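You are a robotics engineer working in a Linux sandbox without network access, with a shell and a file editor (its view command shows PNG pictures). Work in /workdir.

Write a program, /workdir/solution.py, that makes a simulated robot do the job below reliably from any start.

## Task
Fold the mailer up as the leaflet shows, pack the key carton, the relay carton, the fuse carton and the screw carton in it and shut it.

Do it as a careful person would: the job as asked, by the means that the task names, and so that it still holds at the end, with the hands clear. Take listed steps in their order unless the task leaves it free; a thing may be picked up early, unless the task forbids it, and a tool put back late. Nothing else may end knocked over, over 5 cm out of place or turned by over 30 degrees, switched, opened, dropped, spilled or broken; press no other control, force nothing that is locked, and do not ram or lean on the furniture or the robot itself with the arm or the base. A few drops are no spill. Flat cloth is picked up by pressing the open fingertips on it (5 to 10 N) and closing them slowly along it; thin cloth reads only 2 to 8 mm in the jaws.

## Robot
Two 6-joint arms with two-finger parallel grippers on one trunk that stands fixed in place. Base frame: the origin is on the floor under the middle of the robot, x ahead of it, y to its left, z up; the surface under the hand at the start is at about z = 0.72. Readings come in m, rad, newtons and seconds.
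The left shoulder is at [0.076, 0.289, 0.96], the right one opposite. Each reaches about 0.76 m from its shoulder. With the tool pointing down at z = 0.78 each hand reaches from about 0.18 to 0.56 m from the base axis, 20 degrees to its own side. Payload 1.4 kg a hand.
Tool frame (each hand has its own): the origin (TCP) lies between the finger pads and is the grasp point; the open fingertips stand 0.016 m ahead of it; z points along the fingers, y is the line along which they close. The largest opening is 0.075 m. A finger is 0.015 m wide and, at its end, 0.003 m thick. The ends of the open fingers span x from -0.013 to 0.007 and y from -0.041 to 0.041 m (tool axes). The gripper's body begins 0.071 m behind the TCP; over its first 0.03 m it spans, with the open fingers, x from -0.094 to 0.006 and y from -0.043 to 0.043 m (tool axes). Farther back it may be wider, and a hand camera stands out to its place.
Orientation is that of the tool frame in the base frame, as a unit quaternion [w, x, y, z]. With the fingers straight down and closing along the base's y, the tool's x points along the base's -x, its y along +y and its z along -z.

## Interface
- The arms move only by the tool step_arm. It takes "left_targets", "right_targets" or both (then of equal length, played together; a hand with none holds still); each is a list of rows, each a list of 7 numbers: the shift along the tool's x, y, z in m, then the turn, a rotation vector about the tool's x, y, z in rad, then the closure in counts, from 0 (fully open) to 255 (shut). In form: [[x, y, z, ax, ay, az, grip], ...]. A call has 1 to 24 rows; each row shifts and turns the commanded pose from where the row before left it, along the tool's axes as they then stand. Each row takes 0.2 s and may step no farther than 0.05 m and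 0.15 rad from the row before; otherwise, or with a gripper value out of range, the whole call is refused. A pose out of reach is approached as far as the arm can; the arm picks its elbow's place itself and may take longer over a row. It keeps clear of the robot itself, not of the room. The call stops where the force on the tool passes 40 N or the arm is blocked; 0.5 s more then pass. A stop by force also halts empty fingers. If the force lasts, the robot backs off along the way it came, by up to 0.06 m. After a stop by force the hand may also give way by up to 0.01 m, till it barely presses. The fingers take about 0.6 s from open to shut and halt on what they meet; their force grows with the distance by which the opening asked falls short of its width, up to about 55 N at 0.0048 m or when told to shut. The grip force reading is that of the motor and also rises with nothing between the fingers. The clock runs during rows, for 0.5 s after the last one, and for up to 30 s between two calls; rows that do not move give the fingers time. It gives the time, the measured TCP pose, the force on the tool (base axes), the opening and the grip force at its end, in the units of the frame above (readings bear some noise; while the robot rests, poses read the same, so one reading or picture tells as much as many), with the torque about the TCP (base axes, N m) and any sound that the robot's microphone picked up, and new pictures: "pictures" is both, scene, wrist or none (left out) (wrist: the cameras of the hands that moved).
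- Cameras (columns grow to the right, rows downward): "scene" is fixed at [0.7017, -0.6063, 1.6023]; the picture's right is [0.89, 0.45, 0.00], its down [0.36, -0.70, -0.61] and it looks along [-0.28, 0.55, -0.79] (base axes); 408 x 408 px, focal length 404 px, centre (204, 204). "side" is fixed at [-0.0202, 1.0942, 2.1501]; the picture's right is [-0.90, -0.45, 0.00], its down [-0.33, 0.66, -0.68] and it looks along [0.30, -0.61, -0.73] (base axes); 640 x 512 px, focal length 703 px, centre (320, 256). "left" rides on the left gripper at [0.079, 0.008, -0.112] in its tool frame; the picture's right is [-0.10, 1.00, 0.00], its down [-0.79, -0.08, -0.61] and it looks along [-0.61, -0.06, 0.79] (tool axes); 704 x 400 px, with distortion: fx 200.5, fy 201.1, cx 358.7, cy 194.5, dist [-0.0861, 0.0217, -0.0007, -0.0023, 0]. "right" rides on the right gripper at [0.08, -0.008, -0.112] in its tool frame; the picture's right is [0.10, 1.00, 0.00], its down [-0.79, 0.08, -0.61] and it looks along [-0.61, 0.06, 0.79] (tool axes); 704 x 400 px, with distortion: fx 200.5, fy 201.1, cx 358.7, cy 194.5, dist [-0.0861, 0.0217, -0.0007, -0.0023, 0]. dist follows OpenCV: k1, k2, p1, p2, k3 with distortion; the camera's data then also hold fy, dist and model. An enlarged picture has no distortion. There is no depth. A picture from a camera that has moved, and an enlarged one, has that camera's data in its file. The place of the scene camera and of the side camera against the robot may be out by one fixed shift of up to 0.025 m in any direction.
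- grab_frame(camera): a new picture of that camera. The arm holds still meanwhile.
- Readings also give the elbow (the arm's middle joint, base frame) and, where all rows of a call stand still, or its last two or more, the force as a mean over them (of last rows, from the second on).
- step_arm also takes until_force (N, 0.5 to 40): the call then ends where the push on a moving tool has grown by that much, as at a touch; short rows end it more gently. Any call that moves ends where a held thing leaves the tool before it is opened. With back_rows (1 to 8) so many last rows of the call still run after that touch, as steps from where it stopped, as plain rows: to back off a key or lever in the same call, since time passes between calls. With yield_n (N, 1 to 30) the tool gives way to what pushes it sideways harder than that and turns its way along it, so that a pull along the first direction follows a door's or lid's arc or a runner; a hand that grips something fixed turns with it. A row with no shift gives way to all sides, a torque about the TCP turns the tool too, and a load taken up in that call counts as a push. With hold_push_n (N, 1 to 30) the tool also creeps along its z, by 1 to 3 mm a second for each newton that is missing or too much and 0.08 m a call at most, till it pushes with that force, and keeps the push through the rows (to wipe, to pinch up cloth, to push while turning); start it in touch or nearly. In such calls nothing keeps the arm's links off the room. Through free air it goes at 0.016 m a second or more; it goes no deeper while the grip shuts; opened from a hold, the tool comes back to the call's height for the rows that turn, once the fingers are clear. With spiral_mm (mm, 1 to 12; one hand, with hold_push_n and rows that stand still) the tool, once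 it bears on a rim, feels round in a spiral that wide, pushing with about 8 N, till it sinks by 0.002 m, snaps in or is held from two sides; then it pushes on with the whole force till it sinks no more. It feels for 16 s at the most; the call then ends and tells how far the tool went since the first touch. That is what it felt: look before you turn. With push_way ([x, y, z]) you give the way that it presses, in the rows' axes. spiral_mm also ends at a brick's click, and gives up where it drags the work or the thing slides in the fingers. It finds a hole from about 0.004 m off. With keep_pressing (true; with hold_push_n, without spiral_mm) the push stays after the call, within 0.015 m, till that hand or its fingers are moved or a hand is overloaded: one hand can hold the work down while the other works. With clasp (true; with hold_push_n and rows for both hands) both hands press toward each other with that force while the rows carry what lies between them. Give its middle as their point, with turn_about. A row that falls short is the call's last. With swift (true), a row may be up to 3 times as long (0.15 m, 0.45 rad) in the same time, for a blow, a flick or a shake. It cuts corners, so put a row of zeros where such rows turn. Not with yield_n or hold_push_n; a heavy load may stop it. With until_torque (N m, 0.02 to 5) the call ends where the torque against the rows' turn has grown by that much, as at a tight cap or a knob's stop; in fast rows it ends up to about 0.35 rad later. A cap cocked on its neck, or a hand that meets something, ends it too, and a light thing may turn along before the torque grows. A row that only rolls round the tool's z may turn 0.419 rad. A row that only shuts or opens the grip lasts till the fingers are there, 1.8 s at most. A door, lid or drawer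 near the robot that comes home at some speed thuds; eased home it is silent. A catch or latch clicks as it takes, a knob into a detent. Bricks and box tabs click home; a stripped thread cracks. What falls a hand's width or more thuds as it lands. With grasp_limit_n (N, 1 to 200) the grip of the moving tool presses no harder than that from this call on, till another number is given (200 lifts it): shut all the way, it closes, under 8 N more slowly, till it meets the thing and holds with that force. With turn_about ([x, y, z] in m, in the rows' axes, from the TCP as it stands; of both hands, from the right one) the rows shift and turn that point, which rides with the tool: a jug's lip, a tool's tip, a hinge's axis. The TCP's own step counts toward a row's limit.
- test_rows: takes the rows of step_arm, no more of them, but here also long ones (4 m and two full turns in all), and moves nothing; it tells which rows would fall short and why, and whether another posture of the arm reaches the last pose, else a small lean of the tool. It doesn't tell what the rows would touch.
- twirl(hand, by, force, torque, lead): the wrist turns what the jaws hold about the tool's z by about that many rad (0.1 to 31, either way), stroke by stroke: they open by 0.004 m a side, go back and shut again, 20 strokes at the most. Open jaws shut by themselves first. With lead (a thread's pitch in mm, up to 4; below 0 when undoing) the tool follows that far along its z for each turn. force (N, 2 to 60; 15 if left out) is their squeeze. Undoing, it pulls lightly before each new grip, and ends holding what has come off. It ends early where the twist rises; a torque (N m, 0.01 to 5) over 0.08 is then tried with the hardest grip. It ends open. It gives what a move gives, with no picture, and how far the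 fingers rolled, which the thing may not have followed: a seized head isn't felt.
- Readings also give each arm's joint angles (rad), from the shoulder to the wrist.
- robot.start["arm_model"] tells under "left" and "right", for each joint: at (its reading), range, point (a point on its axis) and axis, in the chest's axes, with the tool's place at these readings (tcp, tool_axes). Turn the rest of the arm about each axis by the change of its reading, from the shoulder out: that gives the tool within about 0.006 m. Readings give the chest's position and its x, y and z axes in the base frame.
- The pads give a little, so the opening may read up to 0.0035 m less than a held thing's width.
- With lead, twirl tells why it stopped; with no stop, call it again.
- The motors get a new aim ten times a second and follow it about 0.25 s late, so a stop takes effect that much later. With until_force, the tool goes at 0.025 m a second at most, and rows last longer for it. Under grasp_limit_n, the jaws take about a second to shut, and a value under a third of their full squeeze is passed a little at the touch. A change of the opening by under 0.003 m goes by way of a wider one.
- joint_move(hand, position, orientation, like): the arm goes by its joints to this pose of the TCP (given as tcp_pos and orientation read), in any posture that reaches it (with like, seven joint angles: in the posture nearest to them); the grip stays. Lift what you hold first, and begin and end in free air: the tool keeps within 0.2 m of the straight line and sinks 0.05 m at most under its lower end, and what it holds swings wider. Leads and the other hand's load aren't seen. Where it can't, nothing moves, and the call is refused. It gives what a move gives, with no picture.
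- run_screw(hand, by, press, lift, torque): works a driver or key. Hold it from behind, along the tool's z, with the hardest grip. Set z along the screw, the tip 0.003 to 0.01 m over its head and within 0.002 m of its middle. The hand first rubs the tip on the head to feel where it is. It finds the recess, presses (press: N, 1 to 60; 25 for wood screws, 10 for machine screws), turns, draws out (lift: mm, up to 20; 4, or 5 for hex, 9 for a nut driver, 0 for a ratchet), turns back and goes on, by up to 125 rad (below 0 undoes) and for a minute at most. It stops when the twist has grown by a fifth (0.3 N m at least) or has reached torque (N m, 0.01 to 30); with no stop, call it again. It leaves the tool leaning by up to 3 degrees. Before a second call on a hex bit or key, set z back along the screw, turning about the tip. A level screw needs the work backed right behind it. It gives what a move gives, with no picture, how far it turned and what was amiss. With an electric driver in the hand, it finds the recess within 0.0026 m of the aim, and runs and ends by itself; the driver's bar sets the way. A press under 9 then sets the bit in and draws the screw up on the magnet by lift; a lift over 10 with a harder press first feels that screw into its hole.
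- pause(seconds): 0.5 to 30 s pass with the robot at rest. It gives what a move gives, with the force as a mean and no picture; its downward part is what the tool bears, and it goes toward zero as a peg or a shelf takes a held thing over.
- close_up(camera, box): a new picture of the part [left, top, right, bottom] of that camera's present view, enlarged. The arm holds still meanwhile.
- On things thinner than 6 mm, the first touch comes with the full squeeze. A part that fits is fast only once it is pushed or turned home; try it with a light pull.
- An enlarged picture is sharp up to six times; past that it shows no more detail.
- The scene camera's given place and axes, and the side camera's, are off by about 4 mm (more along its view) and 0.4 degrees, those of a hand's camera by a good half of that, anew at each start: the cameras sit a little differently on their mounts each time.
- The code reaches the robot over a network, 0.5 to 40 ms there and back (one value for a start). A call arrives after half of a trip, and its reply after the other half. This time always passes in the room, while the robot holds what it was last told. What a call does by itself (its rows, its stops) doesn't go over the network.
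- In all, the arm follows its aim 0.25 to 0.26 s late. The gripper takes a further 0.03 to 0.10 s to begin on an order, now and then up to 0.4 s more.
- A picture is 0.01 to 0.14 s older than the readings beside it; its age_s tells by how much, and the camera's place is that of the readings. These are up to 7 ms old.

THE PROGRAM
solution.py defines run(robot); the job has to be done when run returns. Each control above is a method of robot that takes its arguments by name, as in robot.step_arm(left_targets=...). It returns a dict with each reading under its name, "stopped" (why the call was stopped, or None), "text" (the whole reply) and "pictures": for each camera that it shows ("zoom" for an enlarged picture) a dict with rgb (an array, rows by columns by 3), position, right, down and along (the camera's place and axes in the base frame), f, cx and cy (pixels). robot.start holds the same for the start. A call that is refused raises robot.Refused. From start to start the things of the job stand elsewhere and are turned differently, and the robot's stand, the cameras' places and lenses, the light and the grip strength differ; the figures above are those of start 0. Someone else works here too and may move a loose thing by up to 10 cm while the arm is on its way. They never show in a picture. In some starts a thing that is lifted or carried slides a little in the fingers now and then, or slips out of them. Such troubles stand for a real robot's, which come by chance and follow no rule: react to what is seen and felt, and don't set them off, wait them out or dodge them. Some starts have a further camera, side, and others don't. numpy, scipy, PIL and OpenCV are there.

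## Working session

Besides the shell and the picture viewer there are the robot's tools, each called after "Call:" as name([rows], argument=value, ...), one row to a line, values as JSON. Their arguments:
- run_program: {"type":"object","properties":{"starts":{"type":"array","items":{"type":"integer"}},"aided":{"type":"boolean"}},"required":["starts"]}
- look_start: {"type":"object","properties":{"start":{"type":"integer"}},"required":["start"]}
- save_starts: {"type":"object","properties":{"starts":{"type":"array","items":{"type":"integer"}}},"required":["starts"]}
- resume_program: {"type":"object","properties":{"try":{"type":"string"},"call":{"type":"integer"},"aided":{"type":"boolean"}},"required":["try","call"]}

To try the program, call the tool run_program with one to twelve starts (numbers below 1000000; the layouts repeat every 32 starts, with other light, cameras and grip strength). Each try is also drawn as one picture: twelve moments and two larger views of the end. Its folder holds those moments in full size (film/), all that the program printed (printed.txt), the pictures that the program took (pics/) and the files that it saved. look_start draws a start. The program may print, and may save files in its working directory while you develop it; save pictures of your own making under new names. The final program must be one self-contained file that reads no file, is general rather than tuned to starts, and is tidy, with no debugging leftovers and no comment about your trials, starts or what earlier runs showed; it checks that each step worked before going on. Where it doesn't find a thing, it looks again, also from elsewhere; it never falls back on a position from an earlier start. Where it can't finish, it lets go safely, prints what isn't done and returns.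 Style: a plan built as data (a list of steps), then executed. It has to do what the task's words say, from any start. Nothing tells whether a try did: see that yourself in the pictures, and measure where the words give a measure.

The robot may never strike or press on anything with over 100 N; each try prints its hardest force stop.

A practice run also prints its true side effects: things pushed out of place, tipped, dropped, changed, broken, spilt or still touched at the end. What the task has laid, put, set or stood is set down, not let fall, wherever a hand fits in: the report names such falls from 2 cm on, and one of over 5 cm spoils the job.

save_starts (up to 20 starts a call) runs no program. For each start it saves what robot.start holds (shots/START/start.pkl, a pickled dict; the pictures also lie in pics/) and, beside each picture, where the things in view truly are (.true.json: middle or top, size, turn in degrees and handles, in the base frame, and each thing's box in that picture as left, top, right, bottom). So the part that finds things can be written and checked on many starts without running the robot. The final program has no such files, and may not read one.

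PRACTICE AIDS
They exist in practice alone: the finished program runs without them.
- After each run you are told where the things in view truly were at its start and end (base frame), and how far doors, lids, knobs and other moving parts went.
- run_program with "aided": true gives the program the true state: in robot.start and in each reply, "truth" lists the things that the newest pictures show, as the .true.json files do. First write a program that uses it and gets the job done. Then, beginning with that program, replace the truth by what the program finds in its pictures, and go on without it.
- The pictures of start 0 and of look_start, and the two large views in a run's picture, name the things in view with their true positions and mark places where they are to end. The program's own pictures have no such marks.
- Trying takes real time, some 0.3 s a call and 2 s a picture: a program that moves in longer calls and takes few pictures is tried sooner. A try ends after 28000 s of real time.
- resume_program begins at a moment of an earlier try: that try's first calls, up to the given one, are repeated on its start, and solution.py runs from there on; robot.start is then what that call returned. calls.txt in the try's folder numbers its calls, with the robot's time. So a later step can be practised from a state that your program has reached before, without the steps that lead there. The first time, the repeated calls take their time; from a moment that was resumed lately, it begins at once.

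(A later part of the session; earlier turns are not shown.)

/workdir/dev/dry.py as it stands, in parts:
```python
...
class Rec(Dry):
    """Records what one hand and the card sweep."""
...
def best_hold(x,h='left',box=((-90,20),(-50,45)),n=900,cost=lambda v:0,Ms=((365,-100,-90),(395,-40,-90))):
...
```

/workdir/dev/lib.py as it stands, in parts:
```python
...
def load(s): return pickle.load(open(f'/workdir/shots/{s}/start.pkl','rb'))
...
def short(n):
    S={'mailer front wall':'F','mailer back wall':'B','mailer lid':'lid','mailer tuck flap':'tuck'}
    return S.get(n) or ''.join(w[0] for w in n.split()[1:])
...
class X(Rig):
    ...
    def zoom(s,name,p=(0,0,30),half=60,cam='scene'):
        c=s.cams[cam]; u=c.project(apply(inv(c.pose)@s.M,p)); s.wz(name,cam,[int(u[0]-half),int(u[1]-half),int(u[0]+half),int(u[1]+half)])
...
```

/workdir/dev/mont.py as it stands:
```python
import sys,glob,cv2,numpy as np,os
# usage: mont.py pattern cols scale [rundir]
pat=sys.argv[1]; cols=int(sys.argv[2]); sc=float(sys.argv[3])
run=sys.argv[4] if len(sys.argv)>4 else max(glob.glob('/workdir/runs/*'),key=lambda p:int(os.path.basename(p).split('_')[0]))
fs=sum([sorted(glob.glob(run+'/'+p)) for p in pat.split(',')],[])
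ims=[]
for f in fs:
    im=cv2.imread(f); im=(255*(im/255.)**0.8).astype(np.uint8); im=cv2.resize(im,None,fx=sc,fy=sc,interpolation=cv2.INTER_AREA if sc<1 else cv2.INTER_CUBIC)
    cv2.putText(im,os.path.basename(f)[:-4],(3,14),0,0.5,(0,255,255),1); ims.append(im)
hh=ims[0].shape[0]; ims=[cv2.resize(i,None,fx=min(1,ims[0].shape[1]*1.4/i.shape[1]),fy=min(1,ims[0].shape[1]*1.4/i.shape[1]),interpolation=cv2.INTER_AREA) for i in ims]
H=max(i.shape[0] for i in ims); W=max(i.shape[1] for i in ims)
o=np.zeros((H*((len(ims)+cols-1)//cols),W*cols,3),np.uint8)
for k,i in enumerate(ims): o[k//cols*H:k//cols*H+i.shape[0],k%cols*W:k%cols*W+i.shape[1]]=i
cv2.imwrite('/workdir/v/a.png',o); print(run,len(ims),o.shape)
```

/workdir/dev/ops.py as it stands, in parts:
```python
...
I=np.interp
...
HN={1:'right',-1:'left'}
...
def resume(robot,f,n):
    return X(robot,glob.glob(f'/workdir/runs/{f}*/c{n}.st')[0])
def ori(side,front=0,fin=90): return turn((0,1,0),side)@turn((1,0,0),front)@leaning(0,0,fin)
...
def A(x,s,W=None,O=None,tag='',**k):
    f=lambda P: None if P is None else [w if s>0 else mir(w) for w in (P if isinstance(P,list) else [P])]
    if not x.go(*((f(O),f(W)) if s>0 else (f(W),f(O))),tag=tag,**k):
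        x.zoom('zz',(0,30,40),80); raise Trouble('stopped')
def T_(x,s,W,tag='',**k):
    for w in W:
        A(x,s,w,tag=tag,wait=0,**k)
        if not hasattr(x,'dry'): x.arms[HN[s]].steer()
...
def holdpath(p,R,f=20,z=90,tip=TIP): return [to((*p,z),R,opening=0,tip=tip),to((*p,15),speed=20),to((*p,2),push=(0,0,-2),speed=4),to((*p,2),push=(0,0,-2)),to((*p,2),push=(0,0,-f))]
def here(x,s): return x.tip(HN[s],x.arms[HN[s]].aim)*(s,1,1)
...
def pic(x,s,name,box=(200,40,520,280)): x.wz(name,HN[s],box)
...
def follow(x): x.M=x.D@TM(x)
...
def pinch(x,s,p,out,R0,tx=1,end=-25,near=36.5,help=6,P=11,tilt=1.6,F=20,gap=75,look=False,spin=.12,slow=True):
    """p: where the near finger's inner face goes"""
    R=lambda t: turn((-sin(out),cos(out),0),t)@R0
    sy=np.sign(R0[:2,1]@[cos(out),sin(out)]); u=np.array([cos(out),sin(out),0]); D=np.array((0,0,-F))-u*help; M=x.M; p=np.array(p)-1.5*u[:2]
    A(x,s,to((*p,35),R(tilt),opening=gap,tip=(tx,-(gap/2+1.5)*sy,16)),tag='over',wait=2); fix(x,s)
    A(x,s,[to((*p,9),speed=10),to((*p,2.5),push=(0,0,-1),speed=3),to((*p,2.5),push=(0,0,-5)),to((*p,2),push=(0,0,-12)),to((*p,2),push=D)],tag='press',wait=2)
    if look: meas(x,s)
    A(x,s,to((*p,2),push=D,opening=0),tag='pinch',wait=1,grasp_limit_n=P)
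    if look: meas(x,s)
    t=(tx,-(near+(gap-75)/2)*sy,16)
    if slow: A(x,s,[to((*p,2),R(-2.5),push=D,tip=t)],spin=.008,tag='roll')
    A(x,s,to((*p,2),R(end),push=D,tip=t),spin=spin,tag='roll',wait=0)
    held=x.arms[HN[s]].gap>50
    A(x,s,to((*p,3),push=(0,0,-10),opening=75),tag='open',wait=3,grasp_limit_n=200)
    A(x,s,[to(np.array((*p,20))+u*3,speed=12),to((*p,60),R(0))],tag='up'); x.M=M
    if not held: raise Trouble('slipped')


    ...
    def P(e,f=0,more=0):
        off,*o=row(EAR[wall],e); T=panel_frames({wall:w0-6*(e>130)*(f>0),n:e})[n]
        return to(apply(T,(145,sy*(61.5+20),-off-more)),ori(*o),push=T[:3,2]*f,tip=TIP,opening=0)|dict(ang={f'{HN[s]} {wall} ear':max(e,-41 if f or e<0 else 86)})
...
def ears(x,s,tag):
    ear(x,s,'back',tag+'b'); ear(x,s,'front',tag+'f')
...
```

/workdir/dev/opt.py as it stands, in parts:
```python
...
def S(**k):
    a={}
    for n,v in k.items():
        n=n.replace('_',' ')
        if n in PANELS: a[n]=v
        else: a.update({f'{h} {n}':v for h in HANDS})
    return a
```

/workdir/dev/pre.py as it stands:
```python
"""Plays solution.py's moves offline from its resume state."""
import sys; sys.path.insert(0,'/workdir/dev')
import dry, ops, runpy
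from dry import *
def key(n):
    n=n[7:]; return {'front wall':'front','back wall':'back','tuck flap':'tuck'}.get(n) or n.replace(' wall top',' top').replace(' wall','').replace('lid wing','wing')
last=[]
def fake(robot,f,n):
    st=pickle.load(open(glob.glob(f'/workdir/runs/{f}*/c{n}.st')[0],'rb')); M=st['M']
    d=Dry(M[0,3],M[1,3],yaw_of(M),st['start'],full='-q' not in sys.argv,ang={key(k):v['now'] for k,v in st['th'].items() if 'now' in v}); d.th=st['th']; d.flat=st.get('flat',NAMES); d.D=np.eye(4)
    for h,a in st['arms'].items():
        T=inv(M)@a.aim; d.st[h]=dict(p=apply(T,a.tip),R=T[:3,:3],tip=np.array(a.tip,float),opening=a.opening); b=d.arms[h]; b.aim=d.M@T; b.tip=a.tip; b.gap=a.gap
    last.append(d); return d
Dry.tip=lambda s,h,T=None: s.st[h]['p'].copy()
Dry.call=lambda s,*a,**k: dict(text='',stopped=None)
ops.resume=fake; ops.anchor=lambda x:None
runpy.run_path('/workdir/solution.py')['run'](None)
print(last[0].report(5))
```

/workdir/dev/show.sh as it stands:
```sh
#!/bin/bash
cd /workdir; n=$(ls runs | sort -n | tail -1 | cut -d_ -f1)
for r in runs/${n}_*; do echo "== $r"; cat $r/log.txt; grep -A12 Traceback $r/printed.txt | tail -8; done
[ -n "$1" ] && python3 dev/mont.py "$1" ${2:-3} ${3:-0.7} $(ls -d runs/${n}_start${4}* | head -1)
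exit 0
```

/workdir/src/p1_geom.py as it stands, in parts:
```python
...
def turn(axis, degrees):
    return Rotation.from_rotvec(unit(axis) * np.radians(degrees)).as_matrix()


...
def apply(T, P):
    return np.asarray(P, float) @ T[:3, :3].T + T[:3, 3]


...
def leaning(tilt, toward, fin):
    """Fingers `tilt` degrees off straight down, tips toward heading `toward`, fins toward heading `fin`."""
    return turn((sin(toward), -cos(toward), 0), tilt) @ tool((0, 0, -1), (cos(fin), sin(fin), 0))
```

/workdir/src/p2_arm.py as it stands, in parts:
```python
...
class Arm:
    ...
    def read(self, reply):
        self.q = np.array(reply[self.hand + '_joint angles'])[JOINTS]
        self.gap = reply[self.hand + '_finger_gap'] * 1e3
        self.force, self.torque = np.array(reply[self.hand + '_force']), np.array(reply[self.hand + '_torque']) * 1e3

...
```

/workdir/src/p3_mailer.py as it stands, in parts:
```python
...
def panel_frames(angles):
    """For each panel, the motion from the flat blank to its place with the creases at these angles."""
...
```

View /workdir/start0/pics/000_side.png

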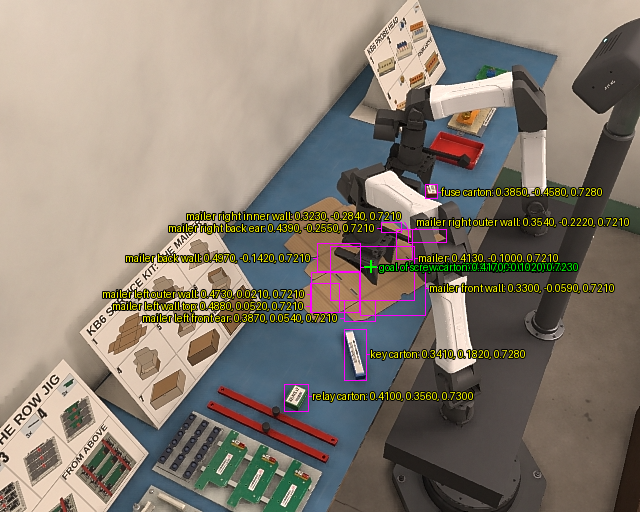

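```bash
cd /workdir; cat >> dev/ops.py <<'E'
def swap(x,s,p,R,z=100):
    """hand s (which held) lets go, the other one holds"""
    A(x,s,[to(here(x,s)),to(here(x,s)*(1,1,0)+(0,0,z),speed=25)],holdpath(p,R,z=z),tag='swap',wait=2)
def SP(o,t,i,r,off=0,Y=-12):
    T=panel_frames({'right outer':o,'right top':t,'right inner':i})['right inner']
    return apply(T,(173.2+r,Y,-off)),T[:3,2],T[:3,0]
def sw(x,s,o,t,i,r,side,f=0,drag=0,gap=0,off=0,front=25,face=0,**k):
    p,n,d=SP(o,t,i,r,off); h=HN[s]
    return to(p,ori(side,front),push=n*f+d*drag,opening=gap,tip=(1,gap/2+face,16),**k)|dict(ang={h+' outer':o,h+' top':t,h+' inner':i})
def side_pinch(x,s):
    A(x,s,to((200,0,80),ori(0,10),tip=TIP),tag='to')
    pinch(x,s,(168,0),0,leaning(0,0,90),end=-25,gap=69)
def side_raise(x,s,tag):
    A(x,s,[to((255,-12,70),ori(50,15),opening=0,tip=TIP),to((248,-12,15)),to((246,-12,2),speed=5),to((224,-12,2),push=(-1,0,0),speed=3)],tag='edge')
    A(x,s,[sw(x,s,o,0,0,r,I(o,(10,90),(50,30)),1.2,-1,off=3,front=I(o,(0,60),(15,25))) for o,r in((8,51),(20,49),(35,47))],speed=10,tag='35'); pic(x,s,tag+'0')
    A(x,s,[sw(x,s,o,0,0,r,I(o,(10,90),(50,30)),f,-.5,off=3) for o,r,f in((50,42,1.2),(65,35,1.3),(80,29,1.4),(92,25,2))],speed=12,tag='92'); pic(x,s,tag+'1')
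def side_top(x,s,tag):
    for k,W in enumerate(([(15,5,30,20),(30,10,28,40),(45,12,26,60)],[(60,14,24,70),(75,14,22,70),(90,14,20,70)])):
        T_(x,s,[sw(x,s,91,t,i,22,sd,4.5,gap=g,face=2) for t,i,sd,g in W],speed=5,tag='top'); pic(x,s,tag+str(k+2))
E
cat > solution.py <<'E'
import sys; sys.path.insert(0,'/workdir/dev')
from ops import *
def run(robot):
    x=resume(robot,'060',84)
    swap(x,-1,(-180,-15),ori(-28,0)); ears(x,-1,'e')
    x.flat=[n for n in x.flat if 'ear' not in n]
    A(x,1,[to(here(x,1)),to(here(x,1)*(1,1,0)+(0,0,80),speed=25)],tag='off'); follow(x)
    side_pinch(x,1); pic(x,1,'f')
    A(x,1,to((255,-12,70),ori(50,15),opening=0,tip=TIP),holdpath((-60,-10),ori(-10,20),z=110),tag='hold',wait=2)
    side_raise(x,1,'g'); side_top(x,1,'g')
E
python3 dev/pre.py
```

```text
pre.3 | L room 0.73 f:lbe=-1 | R room 0.94 | hands=295
in.0 | L room 0.85 f:lbe=-1 | R room 0.94 | hands=310
in.1 | L room 0.88 f:lbe=-1 | R room 0.94 | hands=322
in.2 | L room 0.90 f:lbe=-1 | R room 0.94 | hands=326
in.3 | L room 0.94 f:lbe=-1 | R room 0.94 | hands=322
in.4 | L room 1.00 f:lbe=-1 | R room 0.94 | hands=313
in.5 | L room 0.88 f:lbe=1 | R room 0.94 | hands=300
in.10 | L room 0.14(j5) | R room 0.94 | hands=192
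in.11 | L room 0.09(j5) | R room 0.94 | hands=181
pre.2 | L room 1.10 f:lfe=2 | R room 0.94 | hands=221
in.0 | L room 1.00 f:lfe=-1 | R room 0.94 | hands=234
in.1 | L room 0.87 f:lfe=-1 | R room 0.94 | hands=251
in.2 | L room 0.77 f:lfe=-1 | R room 0.94 | hands=269
in.3 | L room 0.73 f:lfe=-1 | R room 0.94 | hands=281
in.4 | L room 0.71 f:lfe=-1 | R room 0.94 | hands=286
in.5 | L room 0.74 f:lfe=-1 | R room 0.94 | hands=282
in.6 | L room 0.79 f:lfe=1 | R room 0.94 | hands=271
in.7 | L room 0.86 f:lfe=0 | R room 0.94 | hands=255
in.8 | L room 1.02 f:lfe=0 | R room 0.94 | hands=235
in.9 | L room 1.05 f:lfe=-0 | R room 0.94 | hands=212
in.10 | L room 1.06 f:lfe=1 | R room 0.94 | hands=195
in.11 | L room 1.06 f:lfe=2 | R room 0.94 | hands=185
back.0 | L room 1.05 f:lfe=1 | R room 0.94 | hands=206
back.1 | L room 1.02 f:lfe=0 | R room 0.94 | hands=235
back.2 | L room 0.86 f:lfe=0 | R room 0.94 | hands=255
back.3 | L room 0.79 f:lfe=1 | R room 0.94 | hands=271
over.0 | L room 1.09 | R room 0.92 f:rw=-0 | hands=339
roll.0 | L room 1.09 | R room 0.94 b:lid=1 b:tuck=-1 b:rw=-1 | hands=271
open.0 | L room 1.09 | R room 0.94 f:ro=2 b:lid=1 b:tuck=-1 b:rw=-1 | hands=271
up.0 | L room 1.09 | R room 0.89 f:rw=-1 b:lid=-0 b:tuck=-1 b:rw=-1 | hands=274
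up.1 | L room 1.09 | R room 0.84 f:rw=-1 b:rw=11 | hands=332Traceback (most recent call last):
  File "/workdir/dev/pre.py", line 17, in <module>
    runpy.run_path('/workdir/solution.py')['run'](None)
    ~~~~~~~~~~~~~~~~~~~~~~~~~~~~~~~~~~~~~~~~~~~~~^^^^^^
  File "/workdir/solution.py", line 8, in run
    side_pinch(x,1); pic(x,1,'f')
    ~~~~~~~~~~^^^^^
  File "/workdir/dev/ops.py", line 133, in side_pinch
    pinch(x,s,(168,0),0,leaning(0,0,90),end=-25,gap=69)
    ~~~~~^^^^^^^^^^^^^^^^^^^^^^^^^^^^^^^^^^^^^^^^^^^^^^
  File "/workdir/dev/ops.py", line 63, in pinch
    if not held: raise Trouble('slipped')
                 ^^^^^^^^^^^^^^^^^^^^^^^^
lib.Trouble: slipped
```

```bash
cd /workdir; sed -i "s/held=x.arms\[HN\[s\]\].gap>50/held=x.arms[HN[s]].gap>50 or hasattr(x,'dry')/" dev/ops.py
python3 - <<'E'
s=open('/workdir/dev/ops.py').read()
s=s.replace("""    A(x,s,to((200,0,80),ori(0,10),tip=TIP),tag='to')
    pinch(x,s,(168,0),0,leaning(0,0,90),end=-25,gap=69)""","""    A(x,s,to((200,-10,80),ori(0,25),tip=TIP),tag='to')
    pinch(x,s,(168,-5),0,leaning(22,90,90),end=-25,gap=69,tx=6,F=19,P=10.5)""")
open('/workdir/dev/ops.py','w').write(s)
E
python3 dev/pre.py | grep -v "^in\.\|^back\.\|^pre\."
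```

```text
roll.0 | L room 1.09 | R room 0.70 b:rw=10 | hands=268
open.0 | L room 1.09 | R room 0.70 b:rw=11 | hands=268
hold.2 | L room 1.19 f:lfe=1 b:lfe=2 | R room 0.55 | hands=283
hold.3 | L room 1.19 f:lfe=1 b:lfe=2 | R room 0.55 | hands=283
hold.4 | L room 1.19 f:lfe=1 b:lfe=2 | R room 0.55 | hands=283
edge.0 | L room 1.19 f:lfe=1 b:lfe=2 | R room 0.55 | hands=283
edge.1 | L room 1.19 f:lfe=1 b:lfe=2 | R room 0.68 | hands=283
edge.2 | L room 1.19 f:lfe=1 b:lfe=2 | R room 0.68 | hands=284
edge.3 | L room 1.19 f:lfe=1 b:lfe=2 | R room 0.67 f:ri=2 | hands=263
35.0 | L room 1.19 f:lfe=1 b:lfe=2 | R room 0.66 f:ri=1 | hands=259
35.1 | L room 1.19 f:lfe=1 b:lfe=2 | R room 0.67 f:ri=-1 | hands=247
35.2 | L room 1.19 f:lfe=1 b:lfe=2 | R room 0.70 f:ri=0 | hands=229
92.0 | L room 1.19 f:lfe=1 b:lfe=2 | R room 0.75 f:ri=0 | hands=206
92.1 | L room 1.19 f:lfe=1 b:lfe=2 | R room 0.70 f:ri=-1 | hands=179
92.2 | L room 1.19 f:lfe=1 b:lfe=2 | R room 0.64 f:ri=-0 | hands=151
92.3 | L room 1.19 f:lfe=1 b:lfe=2 | R room 0.62 f:ri=2 | hands=128
top.0 | L room 1.19 f:lfe=1 b:lfe=2 | R room 0.60 | hands=123
top.0 | L room 1.19 f:lfe=1 b:lfe=2 | R room 0.59 | hands=114
top.0 | L room 1.19 f:lfe=1 b:lfe=2 | R room 0.58 | hands=108
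top.0 | L room 1.19 f:lfe=1 b:lfe=2 | R room 0.58 | hands=105
top.0 | L room 1.19 f:lfe=1 b:lfe=2 | R room 0.57 | hands=103
top.0 | L room 1.19 f:lfe=1 b:lfe=2 | R room 0.57 | hands=103
[(np.float64(0.04), 'hold', 'l', 4, 'plat'), (np.float64(0.06), 'pinch', 'r', 0, 'plat'), (np.float64(0.06), 'press', 'r', 4, 'plat'), (np.float64(0.08), 'roll', 'r', 0, 'plat'), (np.float64(0.09), 'in', 'l', 11, '')]
```

```bash
cd /workdir; cat >> dev/ops.py <<'E'
def side_down(x,s,tag):
    def w(i,r,f=2.5,t=90,drag=.5):
        p=SP(90,t,i,r)[0]; side=I(i,(14,40),(15,0)); gap=float(np.clip((106.5-p[0])/cos(side),8,75))
        return sw(x,s,90,t,i,r,side,f,drag,gap)
    T_(x,s,[w(14,32,3.5),w(18,42,3),w(25,50)],speed=6,tag='slide'); pic(x,s,tag+'4')
    T_(x,s,[w(i,50) for i in(38,50,62)],speed=8,tag='62'); pic(x,s,tag+'5')
    T_(x,s,[w(i,52) for i in(72,80)],speed=8,tag='80'); pic(x,s,tag+'6')
    A(x,s,w(90,52,1)|dict(opening=0),tag='pinch',wait=3,grasp_limit_n=8); pic(x,s,tag+'7')
E
cat > dev/t12.py <<'E'
from opt import *
ang=S(front=82,front_ear=90,back=82,back_ear=90,wing=5)
x=Rec(375,-100,-90,ang=ang); x.arms['right'].gap=0
side_raise(x,1,'g'); side_top(x,1,'g'); side_down(x,1,'g')
best_hold(x,box=((-80,-20),(-35,35)),Ms=((375,-120,-90),(400,0,-90),(375,120,-90)))
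E
cd dev; time python3 t12.py
```

```text
[16.53 17.   46.    0.83  7.  ] [-76. -35.   0.   7.  94.]
[16.39 16.   40.    0.83 11.  ] [-80. -35.   3.  10.  97.]
real	1m7.698s
user	1m7.415s
sys	0m0.092s
```

```bash
cd /workdir; sed -i 's/holdpath((-60,-10),ori(-10,20),z=110)/holdpath((-70,-33),ori(0,8,94),z=110)/; s/side_top(x,1,.g.)$/side_top(x,1,"g"); side_down(x,1,"g")/' solution.py; python3 dev/pre.py | grep -v "^in\.\|^back\.\|^pre\."
```

```text
roll.0 | L room 1.09 | R room 0.70 b:rw=10 | hands=268
open.0 | L room 1.09 | R room 0.70 b:rw=11 | hands=268
hold.2 | L room 0.83 b:lfe=12 | R room 0.55 | hands=275
hold.3 | L room 0.83 b:lfe=12 | R room 0.55 | hands=275
hold.4 | L room 0.83 b:lfe=12 | R room 0.55 | hands=275
edge.0 | L room 0.83 b:lfe=12 | R room 0.55 | hands=275
edge.1 | L room 0.83 b:lfe=12 | R room 0.68 | hands=280
edge.2 | L room 0.83 b:lfe=12 | R room 0.68 | hands=281
edge.3 | L room 0.83 b:lfe=12 | R room 0.67 f:ri=2 | hands=260
35.0 | L room 0.83 b:lfe=12 | R room 0.66 f:ri=1 | hands=256
35.1 | L room 0.83 b:lfe=12 | R room 0.67 f:ri=-1 | hands=245
35.2 | L room 0.83 b:lfe=12 | R room 0.70 f:ri=0 | hands=227
92.0 | L room 0.83 b:lfe=12 | R room 0.75 f:ri=0 | hands=197
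92.1 | L room 0.83 b:lfe=12 | R room 0.70 f:ri=-1 | hands=165
92.2 | L room 0.83 b:lfe=12 | R room 0.64 f:ri=-0 | hands=133
92.3 | L room 0.83 b:lfe=12 | R room 0.62 f:ri=2 | hands=109
top.0 | L room 0.83 b:lfe=12 | R room 0.60 | hands=109
top.0 | L room 0.83 b:lfe=12 | R room 0.59 | hands=101
top.0 | L room 0.83 b:lfe=12 | R room 0.58 | hands=93
top.0 | L room 0.83 b:lfe=12 | R room 0.58 | hands=88
top.0 | L room 0.83 b:lfe=12 | R room 0.57 | hands=85
top.0 | L room 0.83 b:lfe=12 | R room 0.57 | hands=84
slide.0 | L room 0.83 b:lfe=12 | R room 0.59 f:ro=1 | hands=66
slide.0 | L room 0.83 b:lfe=12 | R room 0.59 f:ro=1 | hands=55
slide.0 | L room 0.83 b:lfe=12 | R room 0.61 f:ro=2 | hands=48
62.0 | L room 0.83 b:lfe=12 | R room 0.64 f:ro=2 f:rt=3 | hands=44
62.0 | L room 0.83 b:lfe=12 | R room 0.64 f:ro=2 f:rt=2 | hands=42
62.0 | L room 0.83 b:lfe=12 | R room 0.62 f:ro=2 f:rt=2 | hands=45
80.0 | L room 0.83 b:lfe=12 | R room 0.62 f:ro=2 f:rt=2 | hands=47
80.0 | L room 0.83 b:lfe=12 | R room 0.61 f:ro=2 f:rt=2 f:ri=2 | hands=51
pinch.0 | L room 0.83 b:lfe=12 | R room 0.60 f:rfe=0 f:ro=1 f:rt=-1 f:ri=0 | hands=56
[(np.float64(0.06), 'pinch', 'r', 0, 'plat'), (np.float64(0.06), 'press', 'r', 4, 'plat'), (np.float64(0.08), 'roll', 'r', 0, 'plat'), (np.float64(0.09), 'in', 'l', 11, ''), (np.float64(0.14), 'hold', 'l', 4, 'plat')]
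```

Call:
resume_program(try="060_start28", call=84, aided=true)

```text
start 28: the program ran to its end; ended at 258 s after 54 calls; force stops 0; side effects: kit box is still touched; kit box right front ear is still touched; picture: runs/061_start28/film.png
truly, at the start (base frame, m): mailer middle [0.373, -0.12, 0.721], turned -91.0 degrees; key carton middle [0.305, 0.154, 0.728], turned -101.0 degrees; mailer inside top [0.377, -0.12, 0.723], turned -91.0 degrees; relay carton middle [0.5, 0.094, 0.73], turned -6.0 degrees; fuse carton middle [0.466, -0.332, 0.728], turned -17.0 degrees; screw carton middle [0.334, -0.416, 0.728], turned -169.0 degrees; mailer left front ear middle [0.283, 0.009, 0.721], turned to -0.0 degrees (shut 90.0, open 0.0); mailer left outer wall middle [0.375, 0.015, 0.721], turned to 0.0 degrees (shut 90.0, open 0.0); mailer left wall top middle [0.376, 0.05, 0.721], turned to 0.0 degrees (shut 90.0, open 0.0); mailer right front ear middle [0.28, -0.246, 0.721], turned to -0.0 degrees (shut 90.0, open 0.0); mailer front wall middle [0.28, -0.119, 0.721], turned to 0.0 degrees (shut 90.0, open 0.0); mailer right outer wall middle [0.371, -0.255, 0.721], turned to 0.0 degrees (shut 90.0, open 0.0); mailer left inner wall middle [0.376, 0.084, 0.721], turned to 0.0 degrees (shut 90.0, open 0.0); mailer right wall top middle [0.371, -0.29, 0.721], turned to 0.0 degrees (shut 90.0, open 0.0); mailer right inner wall middle [0.37, -0.324, 0.721], turned to 0.0 degrees (shut 90.0, open 0.0); mailer right back ear middle [0.463, -0.249, 0.721], turned to 0.0 degrees (shut 90.0, open 0.0)
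truly, at the end (base frame, m): mailer middle [0.375, -0.121, 0.721], turned -89.0 degrees; key carton middle [0.305, 0.154, 0.728], turned -101.0 degrees; relay carton middle [0.5, 0.094, 0.73], turned -6.0 degrees; fuse carton middle [0.466, -0.332, 0.728], turned -17.0 degrees; screw carton middle [0.334, -0.415, 0.728], turned -170.0 degrees; mailer right front ear middle [0.335, -0.221, 0.758], turned to 92.3 degrees (shut 90.0, open 0.0); mailer left front ear middle [0.331, -0.022, 0.758], turned to 89.3 degrees (shut 90.0, open 0.0); mailer right outer wall middle [0.377, -0.256, 0.722], turned to 0.0 degrees (shut 90.0, open 0.0); mailer right back ear middle [0.42, -0.22, 0.758], turned to 90.0 degrees (shut 90.0, open 0.0); mailer left outer wall middle [0.373, 0.014, 0.722], turned to 0.1 degrees (shut 90.0, open 0.0); mailer right wall top middle [0.378, -0.291, 0.723], turned to 18.0 degrees (shut 90.0, open 0.0); mailer front wall middle [0.306, -0.122, 0.752], turned to 75.7 degrees (shut 90.0, open 0.0); mailer left back ear middle [0.417, -0.02, 0.758], turned to 88.0 degrees (shut 90.0, open 0.0); mailer right inner wall middle [0.378, -0.322, 0.736], turned to 5.4 degrees (shut 90.0, open 0.0); mailer left wall top middle [0.373, 0.049, 0.722], turned to -0.1 degrees (shut 90.0, open 0.0); mailer back wall middle [0.445, -0.12, 0.752], turned to 74.1 degrees (shut 90.0, open 0.0)
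truly, parts that move: mailer left front ear turns from 90 (shut) to 0 (open) degrees: -0 at the start, -69.4 to 171.2 on the way, 89.3 at the end; mailer left outer wall turns from 90 (shut) to 0 (open) degrees: 0 at the start, -1.2 to 3 on the way, 0.1 at the end; mailer left wall top turns from 90 (shut) to 0 (open) degrees: 0 at the start, -0.9 to 0.5 on the way, -0.1 at the end; mailer right front ear turns from 90 (shut) to 0 (open) degrees: -0 at the start, -69.4 to 172 on the way, 92.3 at the end; mailer front wall turns from 90 (shut) to 0 (open) degrees: 0 at the start, 0 to 159.5 on the way, 75.7 at the end; mailer right outer wall turns from 90 (shut) to 0 (open) degrees: 0 at the start, -1.1 to 3.7 on the way, 0 at the end; mailer left inner wall turns from 90 (shut) to 0 (open) degrees: 0 at the start, 0 to 1.3 on the way, 0.8 at the end; mailer right wall top turns from 90 (shut) to 0 (open) degrees: 0 at the start, -0.8 to 34.6 on the way, 18 at the end
```

```bash
cd /workdir; dev/show.sh 'g*.png' 3 0.7
```

```text
== runs/061_start28
#85 swap L[-180,-14,100] e[0,0,0] F[-1,0,-1] R[181,-16,1] e[1,-1,-1] F[1,1,24] 
#86 pre L[-111,113,19] e[0,0,1] F[0,-3,1] 
    eb0 B=80 lbe=-36 liw=1 low=-1 rbe=90 rfe=91 riw=1 M[-3,0,2],1,0
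#89 in L[-56,58,23] e[0,2,0] F[-2,-1,2] !!room[ 0.75  0.85  2.15 -0.69  1.76  2.05] 
    eb1 B=73 lbe=169 low=-1 rbe=90 rfe=91 riw=1 rwt=-1 M[-3,0,2],1,0
#91 back L[-200,-1,99] e[0,-1,-1] F[0,0,0] 
    eb2 lbe=88 liw=1 low=-1 rbe=90 rfe=91 riw=1 rwt=-1 M[-3,0,2],1,0
#93 pre L[-122,-104,18] e[-1,0,0] F[0,-1,0] 
    ef0 F=80 lfe=-36 liw=1 low=-1 rbe=90 rfe=91 riw=1 rwt=-1 M[-3,0,2],1,0
#96 in L[-58,-60,21] e[-2,-5,-2] F[0,-1,0] 
    ef1 F=76 lbe=88 lfe=171 rbe=90 rfe=91 riw=1 rwt=-1 M[-3,0,2],1,0
#99 back L[-200,-1,98] e[0,-1,-2] F[-1,-3,0] 
    ef2 lfe=89 liw=1 rbe=90 rfe=91 riw=1 rwt=-1 M[-3,0,2],1,0
#101 off R[178,-17,78] e[-2,-2,-2] F[1,0,-1] 
#102 to R[199,-13,79] e[-1,-3,-1] F[1,1,0] 
#103 over R[164,-8,32] e[-2,-3,-3] F[0,-1,0] 
    fix  106 at tip [ 2.   0.5 -0.2] [ 0.2 -0.2 -0.1] lfe=89 liw=1 rbe=90 rfe=91 riw=1 rwt=-1 M[-3,0,1],1,0
#105 press R[161,-10,2] e[-5,-5,0] F[2,0,24] 
#106 pinch R[162,-11,1] e[-5,-6,-1] F[2,-1,24] gap67.4 
#107 roll R[163,-9,2] e[-3,-4,0] F[7,0,21] gap66.2 
#108 roll R[160,-9,2] e[-6,-4,0] F[7,-2,23] gap65.3 
#109 open R[166,-9,6] e[0,-4,3] F[0,-1,11] 
#110 up R[164,-7,60] e[-3,-2,0] F[-1,0,-1] 
    f liw=1 rbe=90 rfe=91 rlw=11 rwt=1 M[-3,0,2],1,0
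#112 hold L[-69,-34,5] e[1,-1,3] F[1,0,24] R[253,-14,69] e[-2,-2,-1] F[-1,0,0] 
#113 edge R[237,-14,2] e[13,-2,0] F[6,-3,4] 
#114 35 R[204,-15,64] e[2,-3,-1] F[5,0,1] 
    g0 B=74 F=76 lbe=88 lfe=89 rbe=90 rfe=91 riw=22 row=4 rwt=35 M[-3,0,1],1,0
#116 92 R[96,-19,97] e[-9,-7,0] F[1,1,-1] 
    g1 F=76 lbe=88 lfe=89 rbe=90 rfe=91 rlw=11 rwt=18 M[-3,0,1],1,0
#118 top R[80,-26,90] e[-13,-14,-2] F[0,1,1] 
#119 top R[84,-20,83] e[-1,-8,-5] F[-1,-1,1] 
#120 top R[84,-16,76] e[5,-4,-6] F[0,0,1] 
    g2 F=76 lbe=88 lfe=89 rbe=90 rfe=91 riw=5 rwt=18 M[-3,0,1],1,0
#122 top R[83,-12,69] e[7,0,-6] F[0,0,1] 
#123 top R[80,-12,65] e[6,0,-3] F[1,1,1] 
#124 top R[79,-11,58] e[5,1,-2] F[0,0,0] 
    g3 F=76 lbe=88 lfe=89 rbe=90 rfe=91 riw=5 rwt=18 M[-3,0,1],1,0
#126 slide R[60,-8,63] e[-5,4,5] F[1,-1,-1] 
#127 slide R[54,-11,54] e[-2,1,1] F[0,-1,1] 
#128 slide R[49,-10,46] e[-1,2,1] F[1,-1,0] 
    g4 B=74 F=76 lbe=88 lfe=89 rbe=90 rfe=91 rwt=18 M[-3,0,1],1,0
#130 62 R[56,-12,35] e[0,0,1] F[1,-1,1] 
#131 62 R[65,-13,27] e[2,-1,0] F[1,0,0] 
#132 62 R[73,-12,22] e[1,0,1] F[-1,0,1] 
    g5 F=76 lbe=88 lfe=89 rbe=90 rfe=91 riw=5 rwt=18 M[-3,0,1],1,0
#134 80 R[81,-11,16] e[2,1,0] F[-1,0,0] 
#135 80 R[86,-10,14] e[0,2,0] F[0,0,0] 
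    g6 B=74 F=76 lbe=88 lfe=89 rbe=90 rfe=91 riw=5 rwt=18 M[-3,0,1],1,0
#137 pinch R[90,-9,14] e[-5,3,2] F[1,-1,2] gap2.6 
    g7 B=74 F=76 lbe=88 lfe=89 rbe=90 rfe=92 riw=5 rwt=18 M[-3,0,1],1,0
runs/061_start28 8 (834, 1479, 3)
```

View /workdir/v/a.png

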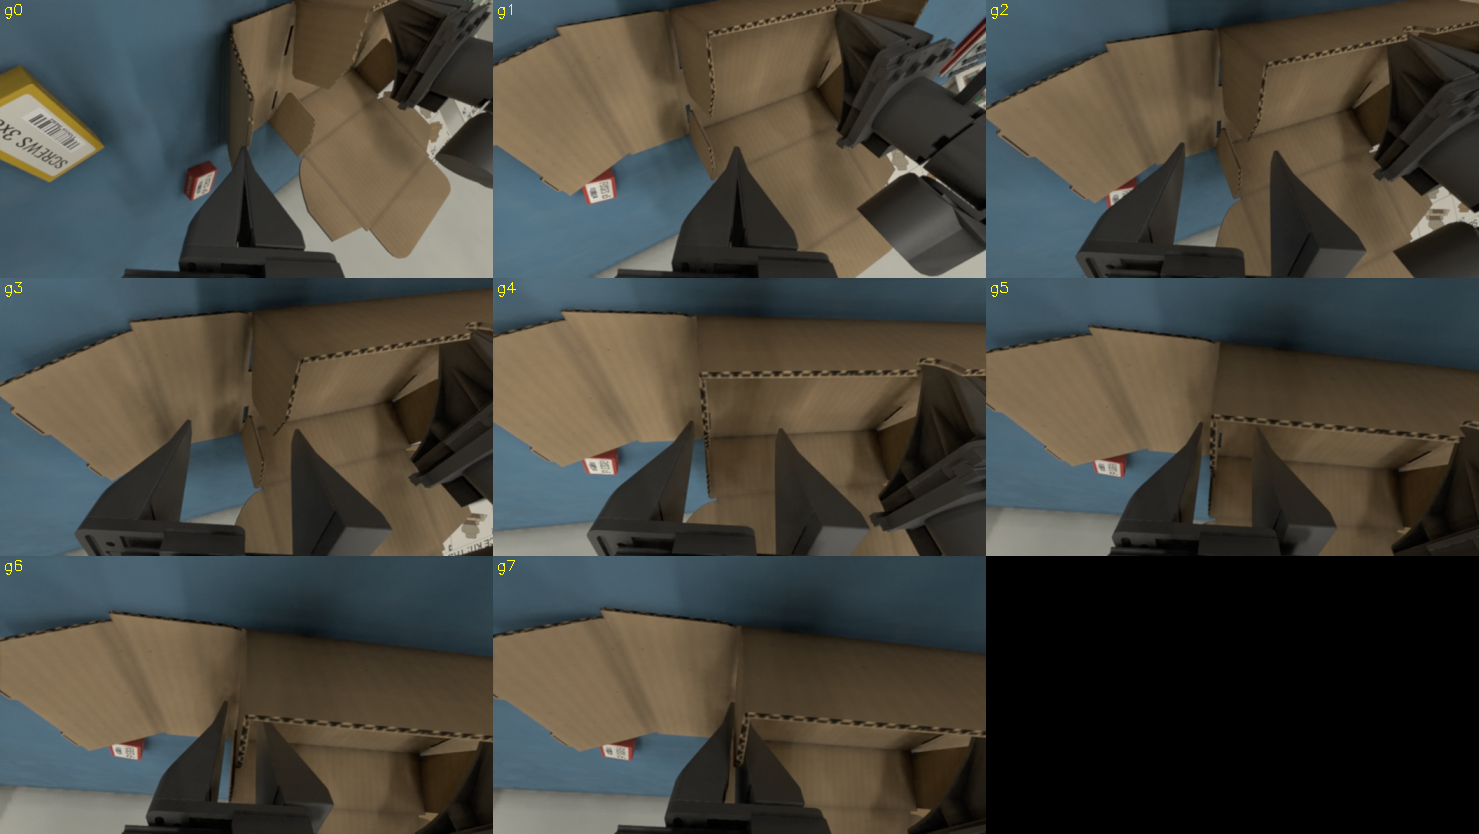

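```bash
cd /workdir; python3 dev/mont.py 'f.png,eb1.png,ef1.png' 3 0.7; grep -n "right inner" runs/061_start28/printed.txt | head; python3 - <<'E'
import sys; sys.path.insert(0,'/workdir/dev')
from ops import *
for n in (104,111,115):
    st=pickle.load(open(f'/workdir/runs/061_start28/c{n}.st','rb')); print(n,{short(k):v['now'] for k,v in st['new'].items() if 'now' in v})
E
```

```text
/workdir/runs/061_start28 3 (278, 1479, 3)
104 {'riw': 0.8, 'rwt': -0.8, 'row': 0.1, 'rfe': 91.2, 'liw': 0.9, 'rbe': 90.0, 'lwt': -0.1, 'low': 0.0, 'llw': 0.0, 'lfe': 89.4}
111 {'riw': -0.4, 'rwt': 1.2, 'row': -0.0, 'rfe': 91.2, 'liw': 0.8, 'rbe': 90.0, 'lwt': -0.1, 'llw': 0.0, 'low': 0.0, 'rlw': 10.8}
115 {'lfe': 89.4, 'riw': 22.5, 'low': 0.1, 'F': 75.6, 'rwt': 34.6, 'lbe': 88.0, 'lwt': -0.1, 'row': 3.7, 'rfe': 91.2, 'B': 74.1, 'rbe': 90.0}
```

View /workdir/v/a.png

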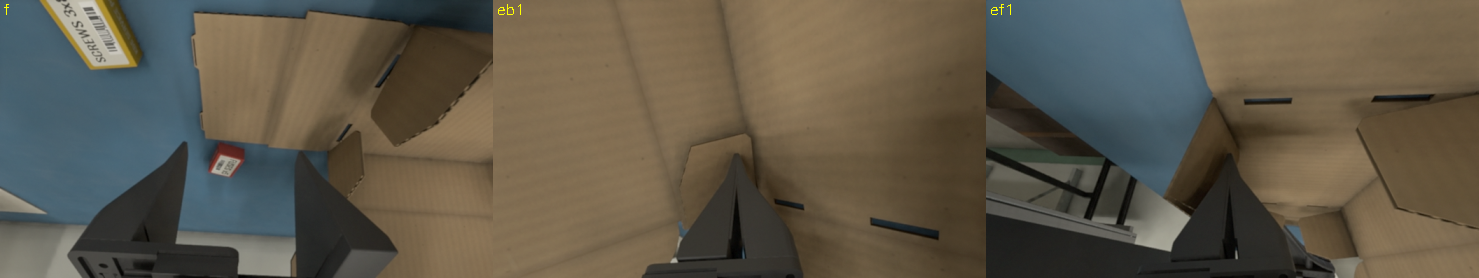

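```bash
cd /workdir; cat >> dev/ops.py <<'E'
def square_front(x,s,tag='q'):
    R=ori(0,0,180); P=lambda z,Y=-63: (40,Y,z)
    A(x,s,[to((90,-50,120),ori(0,0,150),tip=TIP,opening=75),to(P(90,-66),R),to(P(25,-66),speed=20)],tag='over',wait=2)
    A(x,s,to(P(25),ori(0,-4,180),opening=0,push=(0,0,-1)),tag='grip',wait=3,grasp_limit_n=15); pic(x,s,tag+'0')
    A(x,s,to(opening=40),tag='open',wait=2,grasp_limit_n=200)
    A(x,s,to(P(100),R,speed=25),tag='up'); pic(x,s,tag+'1'); x.ang=x.ang|dict(front=90)
def square_back(x,s,tag='r',B=88,twist=-20):
    def w(b,e,out=0,**k):
        T=panel_frames({'back':b,'right wing':e})['right wing']; R=T[:3,:3]@turn((1,0,0),-90)@ori(30,0,0)
        return to(apply(T,(108,192,1.4))-R[:,2]*out,R,tip=TIP,**k)|dict(ang={'back':b,HN[s]+' wing':e})
    A(x,s,[to((210,20,170),ori(20,0,45),tip=TIP,opening=75),w(80,5,75),w(80,5,0,speed=20)],tag='over',wait=2)
    A(x,s,w(84,5,opening=0),tag='grip',wait=3,grasp_limit_n=15)
    A(x,s,w(B,twist),tag='twist',spin=.06,wait=2); x.zoom(tag+'0',(0,60,60),80)
    A(x,s,w(B,-2),tag='twist',spin=.06,wait=2)
    A(x,s,w(B,-2,opening=50),tag='open',wait=2,grasp_limit_n=200)
    A(x,s,[w(B,-2,80,speed=25),to((220,0,150),ori(25,10,60))],tag='out'); x.zoom(tag+'1',(0,60,60),80)
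def side_lift(x,s,tag,side=25,F=5):
    R=ori(side,15); t=(1,37.5,16)
    A(x,s,[to((246,-12,70),R,opening=75,tip=t),to((246,-12,15),speed=20),to((244,-12,1),push=(0,0,-2),speed=4),to((233,-12,1),push=(-2,0,-2),speed=3),to((232,-12,1),push=(-F,0,0))],tag='edge',wait=2)
    A(x,s,[to((170+62*cos(a),-12,1+62*sin(a)),push=np.array((-F*cos(a)-1.5*sin(a),0,1.5*cos(a)-F*sin(a)))) for a in(8,16,24,32,40)],speed=4,tag='lift'); pic(x,s,tag+'a')
    A(x,s,[to((222,-12,32)),to((255,-12,30),speed=15)],speed=8,tag='off'); pic(x,s,tag+'b')
def side_raise(x,s,tag):
    A(x,s,[to((255,-12,25),ori(50,15),opening=0,tip=TIP),to((246,-12,3),speed=8),to((212,-12,3),speed=6)],tag='under')
    def w(o,r,f): return sw(x,s,o,16,12,r,I(o,(10,90),(50,25)),f,-.5,off=3,front=I(o,(0,60),(15,25)))
    A(x,s,[w(o,r,1.2) for o,r in((0,36),(15,33),(30,30))],speed=10,tag='30'); pic(x,s,tag+'0')
    A(x,s,[w(o,r,f) for o,r,f in((45,28,1.3),(60,26,1.4),(75,24,1.5),(91,22,2))],speed=12,tag='92'); pic(x,s,tag+'1')
def side_top(x,s,tag):
    for k,W in enumerate(([(30,12,25,30),(45,12,24,60)],[(60,14,22,70),(75,14,20,70),(90,14,18,70)])):
        T_(x,s,[sw(x,s,91,t,i,22,sd,4.5,gap=g,face=2) for t,i,sd,g in W],speed=5,tag='top'); pic(x,s,tag+str(k+2))
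E
cat > solution.py <<'E'
import sys; sys.path.insert(0,'/workdir/dev')
from ops import *
def run(robot):
    x=resume(robot,'061',101)
    square_front(x,-1)
    A(x,1,O=holdpath((-70,-33),ori(0,8,94),z=110),tag='hold',wait=2)
    square_back(x,1); side_lift(x,1,'g')
    side_raise(x,1,'g'); side_top(x,1,"g"); side_down(x,1,"g")
E
python3 dev/pre.py | sed 's/L room 0.83 b:lfe=12//' | grep -v "^top\|^62\|^slide"
```

```text
grip.0 | L room 0.43 f:F=0 | R room 0.70 | hands=100
open.0 | L room 0.43 f:F=2 | R room 0.70 | hands=100
over.1 | L room 0.83 | R room 0.08(j3) | hands=141
grip.0 | L room 0.83 | R room 0.51 f:rw=-1 | hands=112
twist.0 | L room 0.83 b:lid=10 b:tuck=10 | R room 0.22 f:rw=-1 | hands=112
twist.0 | L room 0.83 b:lid=10 b:tuck=10 | R room 0.51 f:rw=-1 | hands=107
open.0 | L room 0.83 b:lid=10 b:tuck=10 | R room 0.51 | hands=107
out.0 | L room 0.83 b:lid=10 b:tuck=10 | R room 0.19 | hands=146
out.1 | L room 0.83 b:lid=10 b:tuck=10 | R room 0.60 | hands=195
edge.0 | L room 0.83 b:lid=10 b:tuck=10 | R room 0.93 | hands=253
edge.1 | L room 0.83 b:lid=10 b:tuck=10 | R room 1.03 | hands=266
edge.2 | L room 0.83 b:lid=10 b:tuck=10 | R room 1.03 | hands=269
edge.3 | L room 0.83 b:lid=10 b:tuck=10 | R room 1.03 | hands=258
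edge.4 | L room 0.83 b:lid=10 b:tuck=10 | R room 1.03 | hands=258
lift.0 | L room 0.83 b:lid=10 b:tuck=10 | R room 1.03 | hands=254
lift.1 | L room 0.83 b:lid=10 b:tuck=10 | R room 1.03 | hands=250
lift.2 | L room 0.83 b:lid=10 b:tuck=10 | R room 1.02 | hands=245
lift.3 | L room 0.83 b:lid=10 b:tuck=10 | R room 1.02 | hands=239
lift.4 | L room 0.83 b:lid=10 b:tuck=10 | R room 1.00 | hands=232
off.0 | L room 0.83 b:lid=10 b:tuck=10 | R room 1.01 | hands=239
off.1 | L room 0.83 b:lid=10 b:tuck=10 | R room 1.03 | hands=271
under.0 | L room 0.83 b:lid=10 b:tuck=10 | R room 0.67 | hands=285
under.1 | L room 0.83 b:lid=10 b:tuck=10 | R room 0.68 | hands=281
under.2 | L room 0.83 b:lid=10 b:tuck=10 | R room 0.66 f:ri=1 | hands=248
30.0 | L room 0.83 b:lid=10 b:tuck=10 | R room 0.66 f:ri=-1 | hands=240
30.1 | L room 0.83 b:lid=10 b:tuck=10 | R room 0.66 f:ri=-0 | hands=225
30.2 | L room 0.83 b:lid=10 b:tuck=10 | R room 0.71 f:ri=-1 | hands=208
92.0 | L room 0.83 b:lid=10 b:tuck=10 | R room 0.77 f:ri=-0 | hands=181
92.1 | L room 0.83 b:lid=10 b:tuck=10 | R room 0.66 f:ri=2 | hands=153
92.2 | L room 0.83 b:lid=10 b:tuck=10 | R room 0.63 | hands=122
92.3 | L room 0.83 b:lid=10 b:tuck=10 | R room 0.61 | hands=90
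80.0 | L room 0.83 b:lid=10 b:tuck=10 | R room 0.62 f:ro=2 f:rt=2 | hands=47
80.0 | L room 0.83 b:lid=10 b:tuck=10 | R room 0.61 f:ro=2 f:rt=2 f:ri=2 | hands=51
pinch.0 | L room 0.83 b:lid=10 b:tuck=10 | R room 0.60 f:rfe=-0 f:rbe=2 f:ro=1 f:rt=-1 f:ri=0 | hands=56
[(np.float64(0.08), 'over', 'r', 1, ''), (np.float64(0.16), 'hold', 'l', 4, 'plat'), (np.float64(0.16), 'top', 'r', 0, 'plat'), (np.float64(0.17), 'top', 'r', 0, 'plat'), (np.float64(0.18), '62', 'r', 0, 'plat')]
```

```bash
cd /workdir; sed -i 's/holdpath((-70,-33),ori(0,8,94),z=110)/holdpath((-67,-32),ori(0,11,94),z=110)/' solution.py; sed -i 's/@ori(30,0,0)/@ori(25,0,0)/; s/w(80,5,75),w(80,5,0,speed=20)/w(82,5,65),w(82,5,0,speed=20)/' dev/ops.py; python3 dev/pre.py | grep "^over\|^twist\|^hold\|^\[\|^out"
```

```text
twist.0 | L room 0.88 | R room 0.27 f:rw=-1 | hands=98
twist.0 | L room 0.88 | R room 0.52 f:rw=-1 | hands=94
[(np.float64(0.12), 'hold', 'l', 4, 'plat'), (np.float64(0.16), 'top', 'r', 0, 'plat'), (np.float64(0.17), 'top', 'r', 0, 'plat'), (np.float64(0.18), '62', 'r', 0, 'plat'), (np.float64(0.18), '80', 'r', 0, 'plat')]
```

Call:
resume_program(try="061_start28", call=101, aided=true)

```text
start 28: the program ran to its end; ended at 272 s after 46 calls; force stops 0; side effects: kit box is still touched; kit box right front ear is still touched; kit box right back ear is still touched; picture: runs/062_start28/film.png
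truly, at the start (base frame, m): mailer middle [0.373, -0.12, 0.721], turned -91.0 degrees; key carton middle [0.305, 0.154, 0.728], turned -101.0 degrees; mailer inside top [0.377, -0.12, 0.723], turned -91.0 degrees; relay carton middle [0.5, 0.094, 0.73], turned -6.0 degrees; fuse carton middle [0.466, -0.332, 0.728], turned -17.0 degrees; screw carton middle [0.334, -0.416, 0.728], turned -169.0 degrees; mailer left front ear middle [0.283, 0.009, 0.721], turned to -0.0 degrees (shut 90.0, open 0.0); mailer left outer wall middle [0.375, 0.015, 0.721], turned to 0.0 degrees (shut 90.0, open 0.0); mailer left wall top middle [0.376, 0.05, 0.721], turned to 0.0 degrees (shut 90.0, open 0.0); mailer right front ear middle [0.28, -0.246, 0.721], turned to -0.0 degrees (shut 90.0, open 0.0); mailer front wall middle [0.28, -0.119, 0.721], turned to 0.0 degrees (shut 90.0, open 0.0); mailer right outer wall middle [0.371, -0.255, 0.721], turned to 0.0 degrees (shut 90.0, open 0.0); mailer left inner wall middle [0.376, 0.084, 0.721], turned to 0.0 degrees (shut 90.0, open 0.0); mailer right wall top middle [0.371, -0.29, 0.721], turned to 0.0 degrees (shut 90.0, open 0.0); mailer right inner wall middle [0.37, -0.324, 0.721], turned to 0.0 degrees (shut 90.0, open 0.0); mailer right back ear middle [0.463, -0.249, 0.721], turned to 0.0 degrees (shut 90.0, open 0.0)
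truly, at the end (base frame, m): mailer middle [0.375, -0.121, 0.721], turned -89.0 degrees; key carton middle [0.305, 0.154, 0.728], turned -101.0 degrees; mailer inside top [0.379, -0.121, 0.723], turned -89.0 degrees; relay carton middle [0.5, 0.094, 0.73], turned -6.0 degrees; fuse carton middle [0.466, -0.332, 0.728], turned -17.0 degrees; screw carton middle [0.318, -0.403, 0.728], turned -149.0 degrees; mailer right front ear middle [0.335, -0.221, 0.758], turned to 92.0 degrees (shut 90.0, open 0.0); mailer left front ear middle [0.331, -0.022, 0.758], turned to 89.3 degrees (shut 90.0, open 0.0); mailer right outer wall middle [0.378, -0.256, 0.722], turned to 0.5 degrees (shut 90.0, open 0.0); mailer right back ear middle [0.412, -0.22, 0.753], turned to 91.9 degrees (shut 90.0, open 0.0); mailer left outer wall middle [0.373, 0.014, 0.722], turned to 0.0 degrees (shut 90.0, open 0.0); mailer front wall middle [0.306, -0.122, 0.752], turned to 75.7 degrees (shut 90.0, open 0.0); mailer right wall top middle [0.378, -0.291, 0.722], turned to -1.2 degrees (shut 90.0, open 0.0); mailer left back ear middle [0.409, -0.02, 0.753], turned to 88.0 degrees (shut 90.0, open 0.0); mailer right inner wall middle [0.379, -0.321, 0.737], turned to 29.2 degrees (shut 90.0, open 0.0); mailer left wall top middle [0.373, 0.049, 0.722], turned to -0.1 degrees (shut 90.0, open 0.0)
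truly, parts that move: mailer left front ear turns from 90 (shut) to 0 (open) degrees: -0 at the start, -36.3 to 171.2 on the way, 89.3 at the end; mailer left outer wall turns from 90 (shut) to 0 (open) degrees: 0 at the start, -1.2 to 0 on the way, 0 at the end; mailer left wall top turns from 90 (shut) to 0 (open) degrees: 0 at the start, -0.1 to 0 on the way, -0.1 at the end; mailer right front ear turns from 90 (shut) to 0 (open) degrees: -0 at the start, -0 to 92.1 on the way, 92 at the end; mailer front wall turns from 90 (shut) to 0 (open) degrees: 0 at the start, 0 to 79.6 on the way, 75.7 at the end; mailer right outer wall turns from 90 (shut) to 0 (open) degrees: 0 at the start, 0 to 0.5 on the way, 0.5 at the end; mailer left inner wall turns from 90 (shut) to 0 (open) degrees: 0 at the start, 0 to 1.1 on the way, 0.8 at the end; mailer right wall top turns from 90 (shut) to 0 (open) degrees: 0 at the start, -1.2 to 13.3 on the way, -1.2 at the end
```

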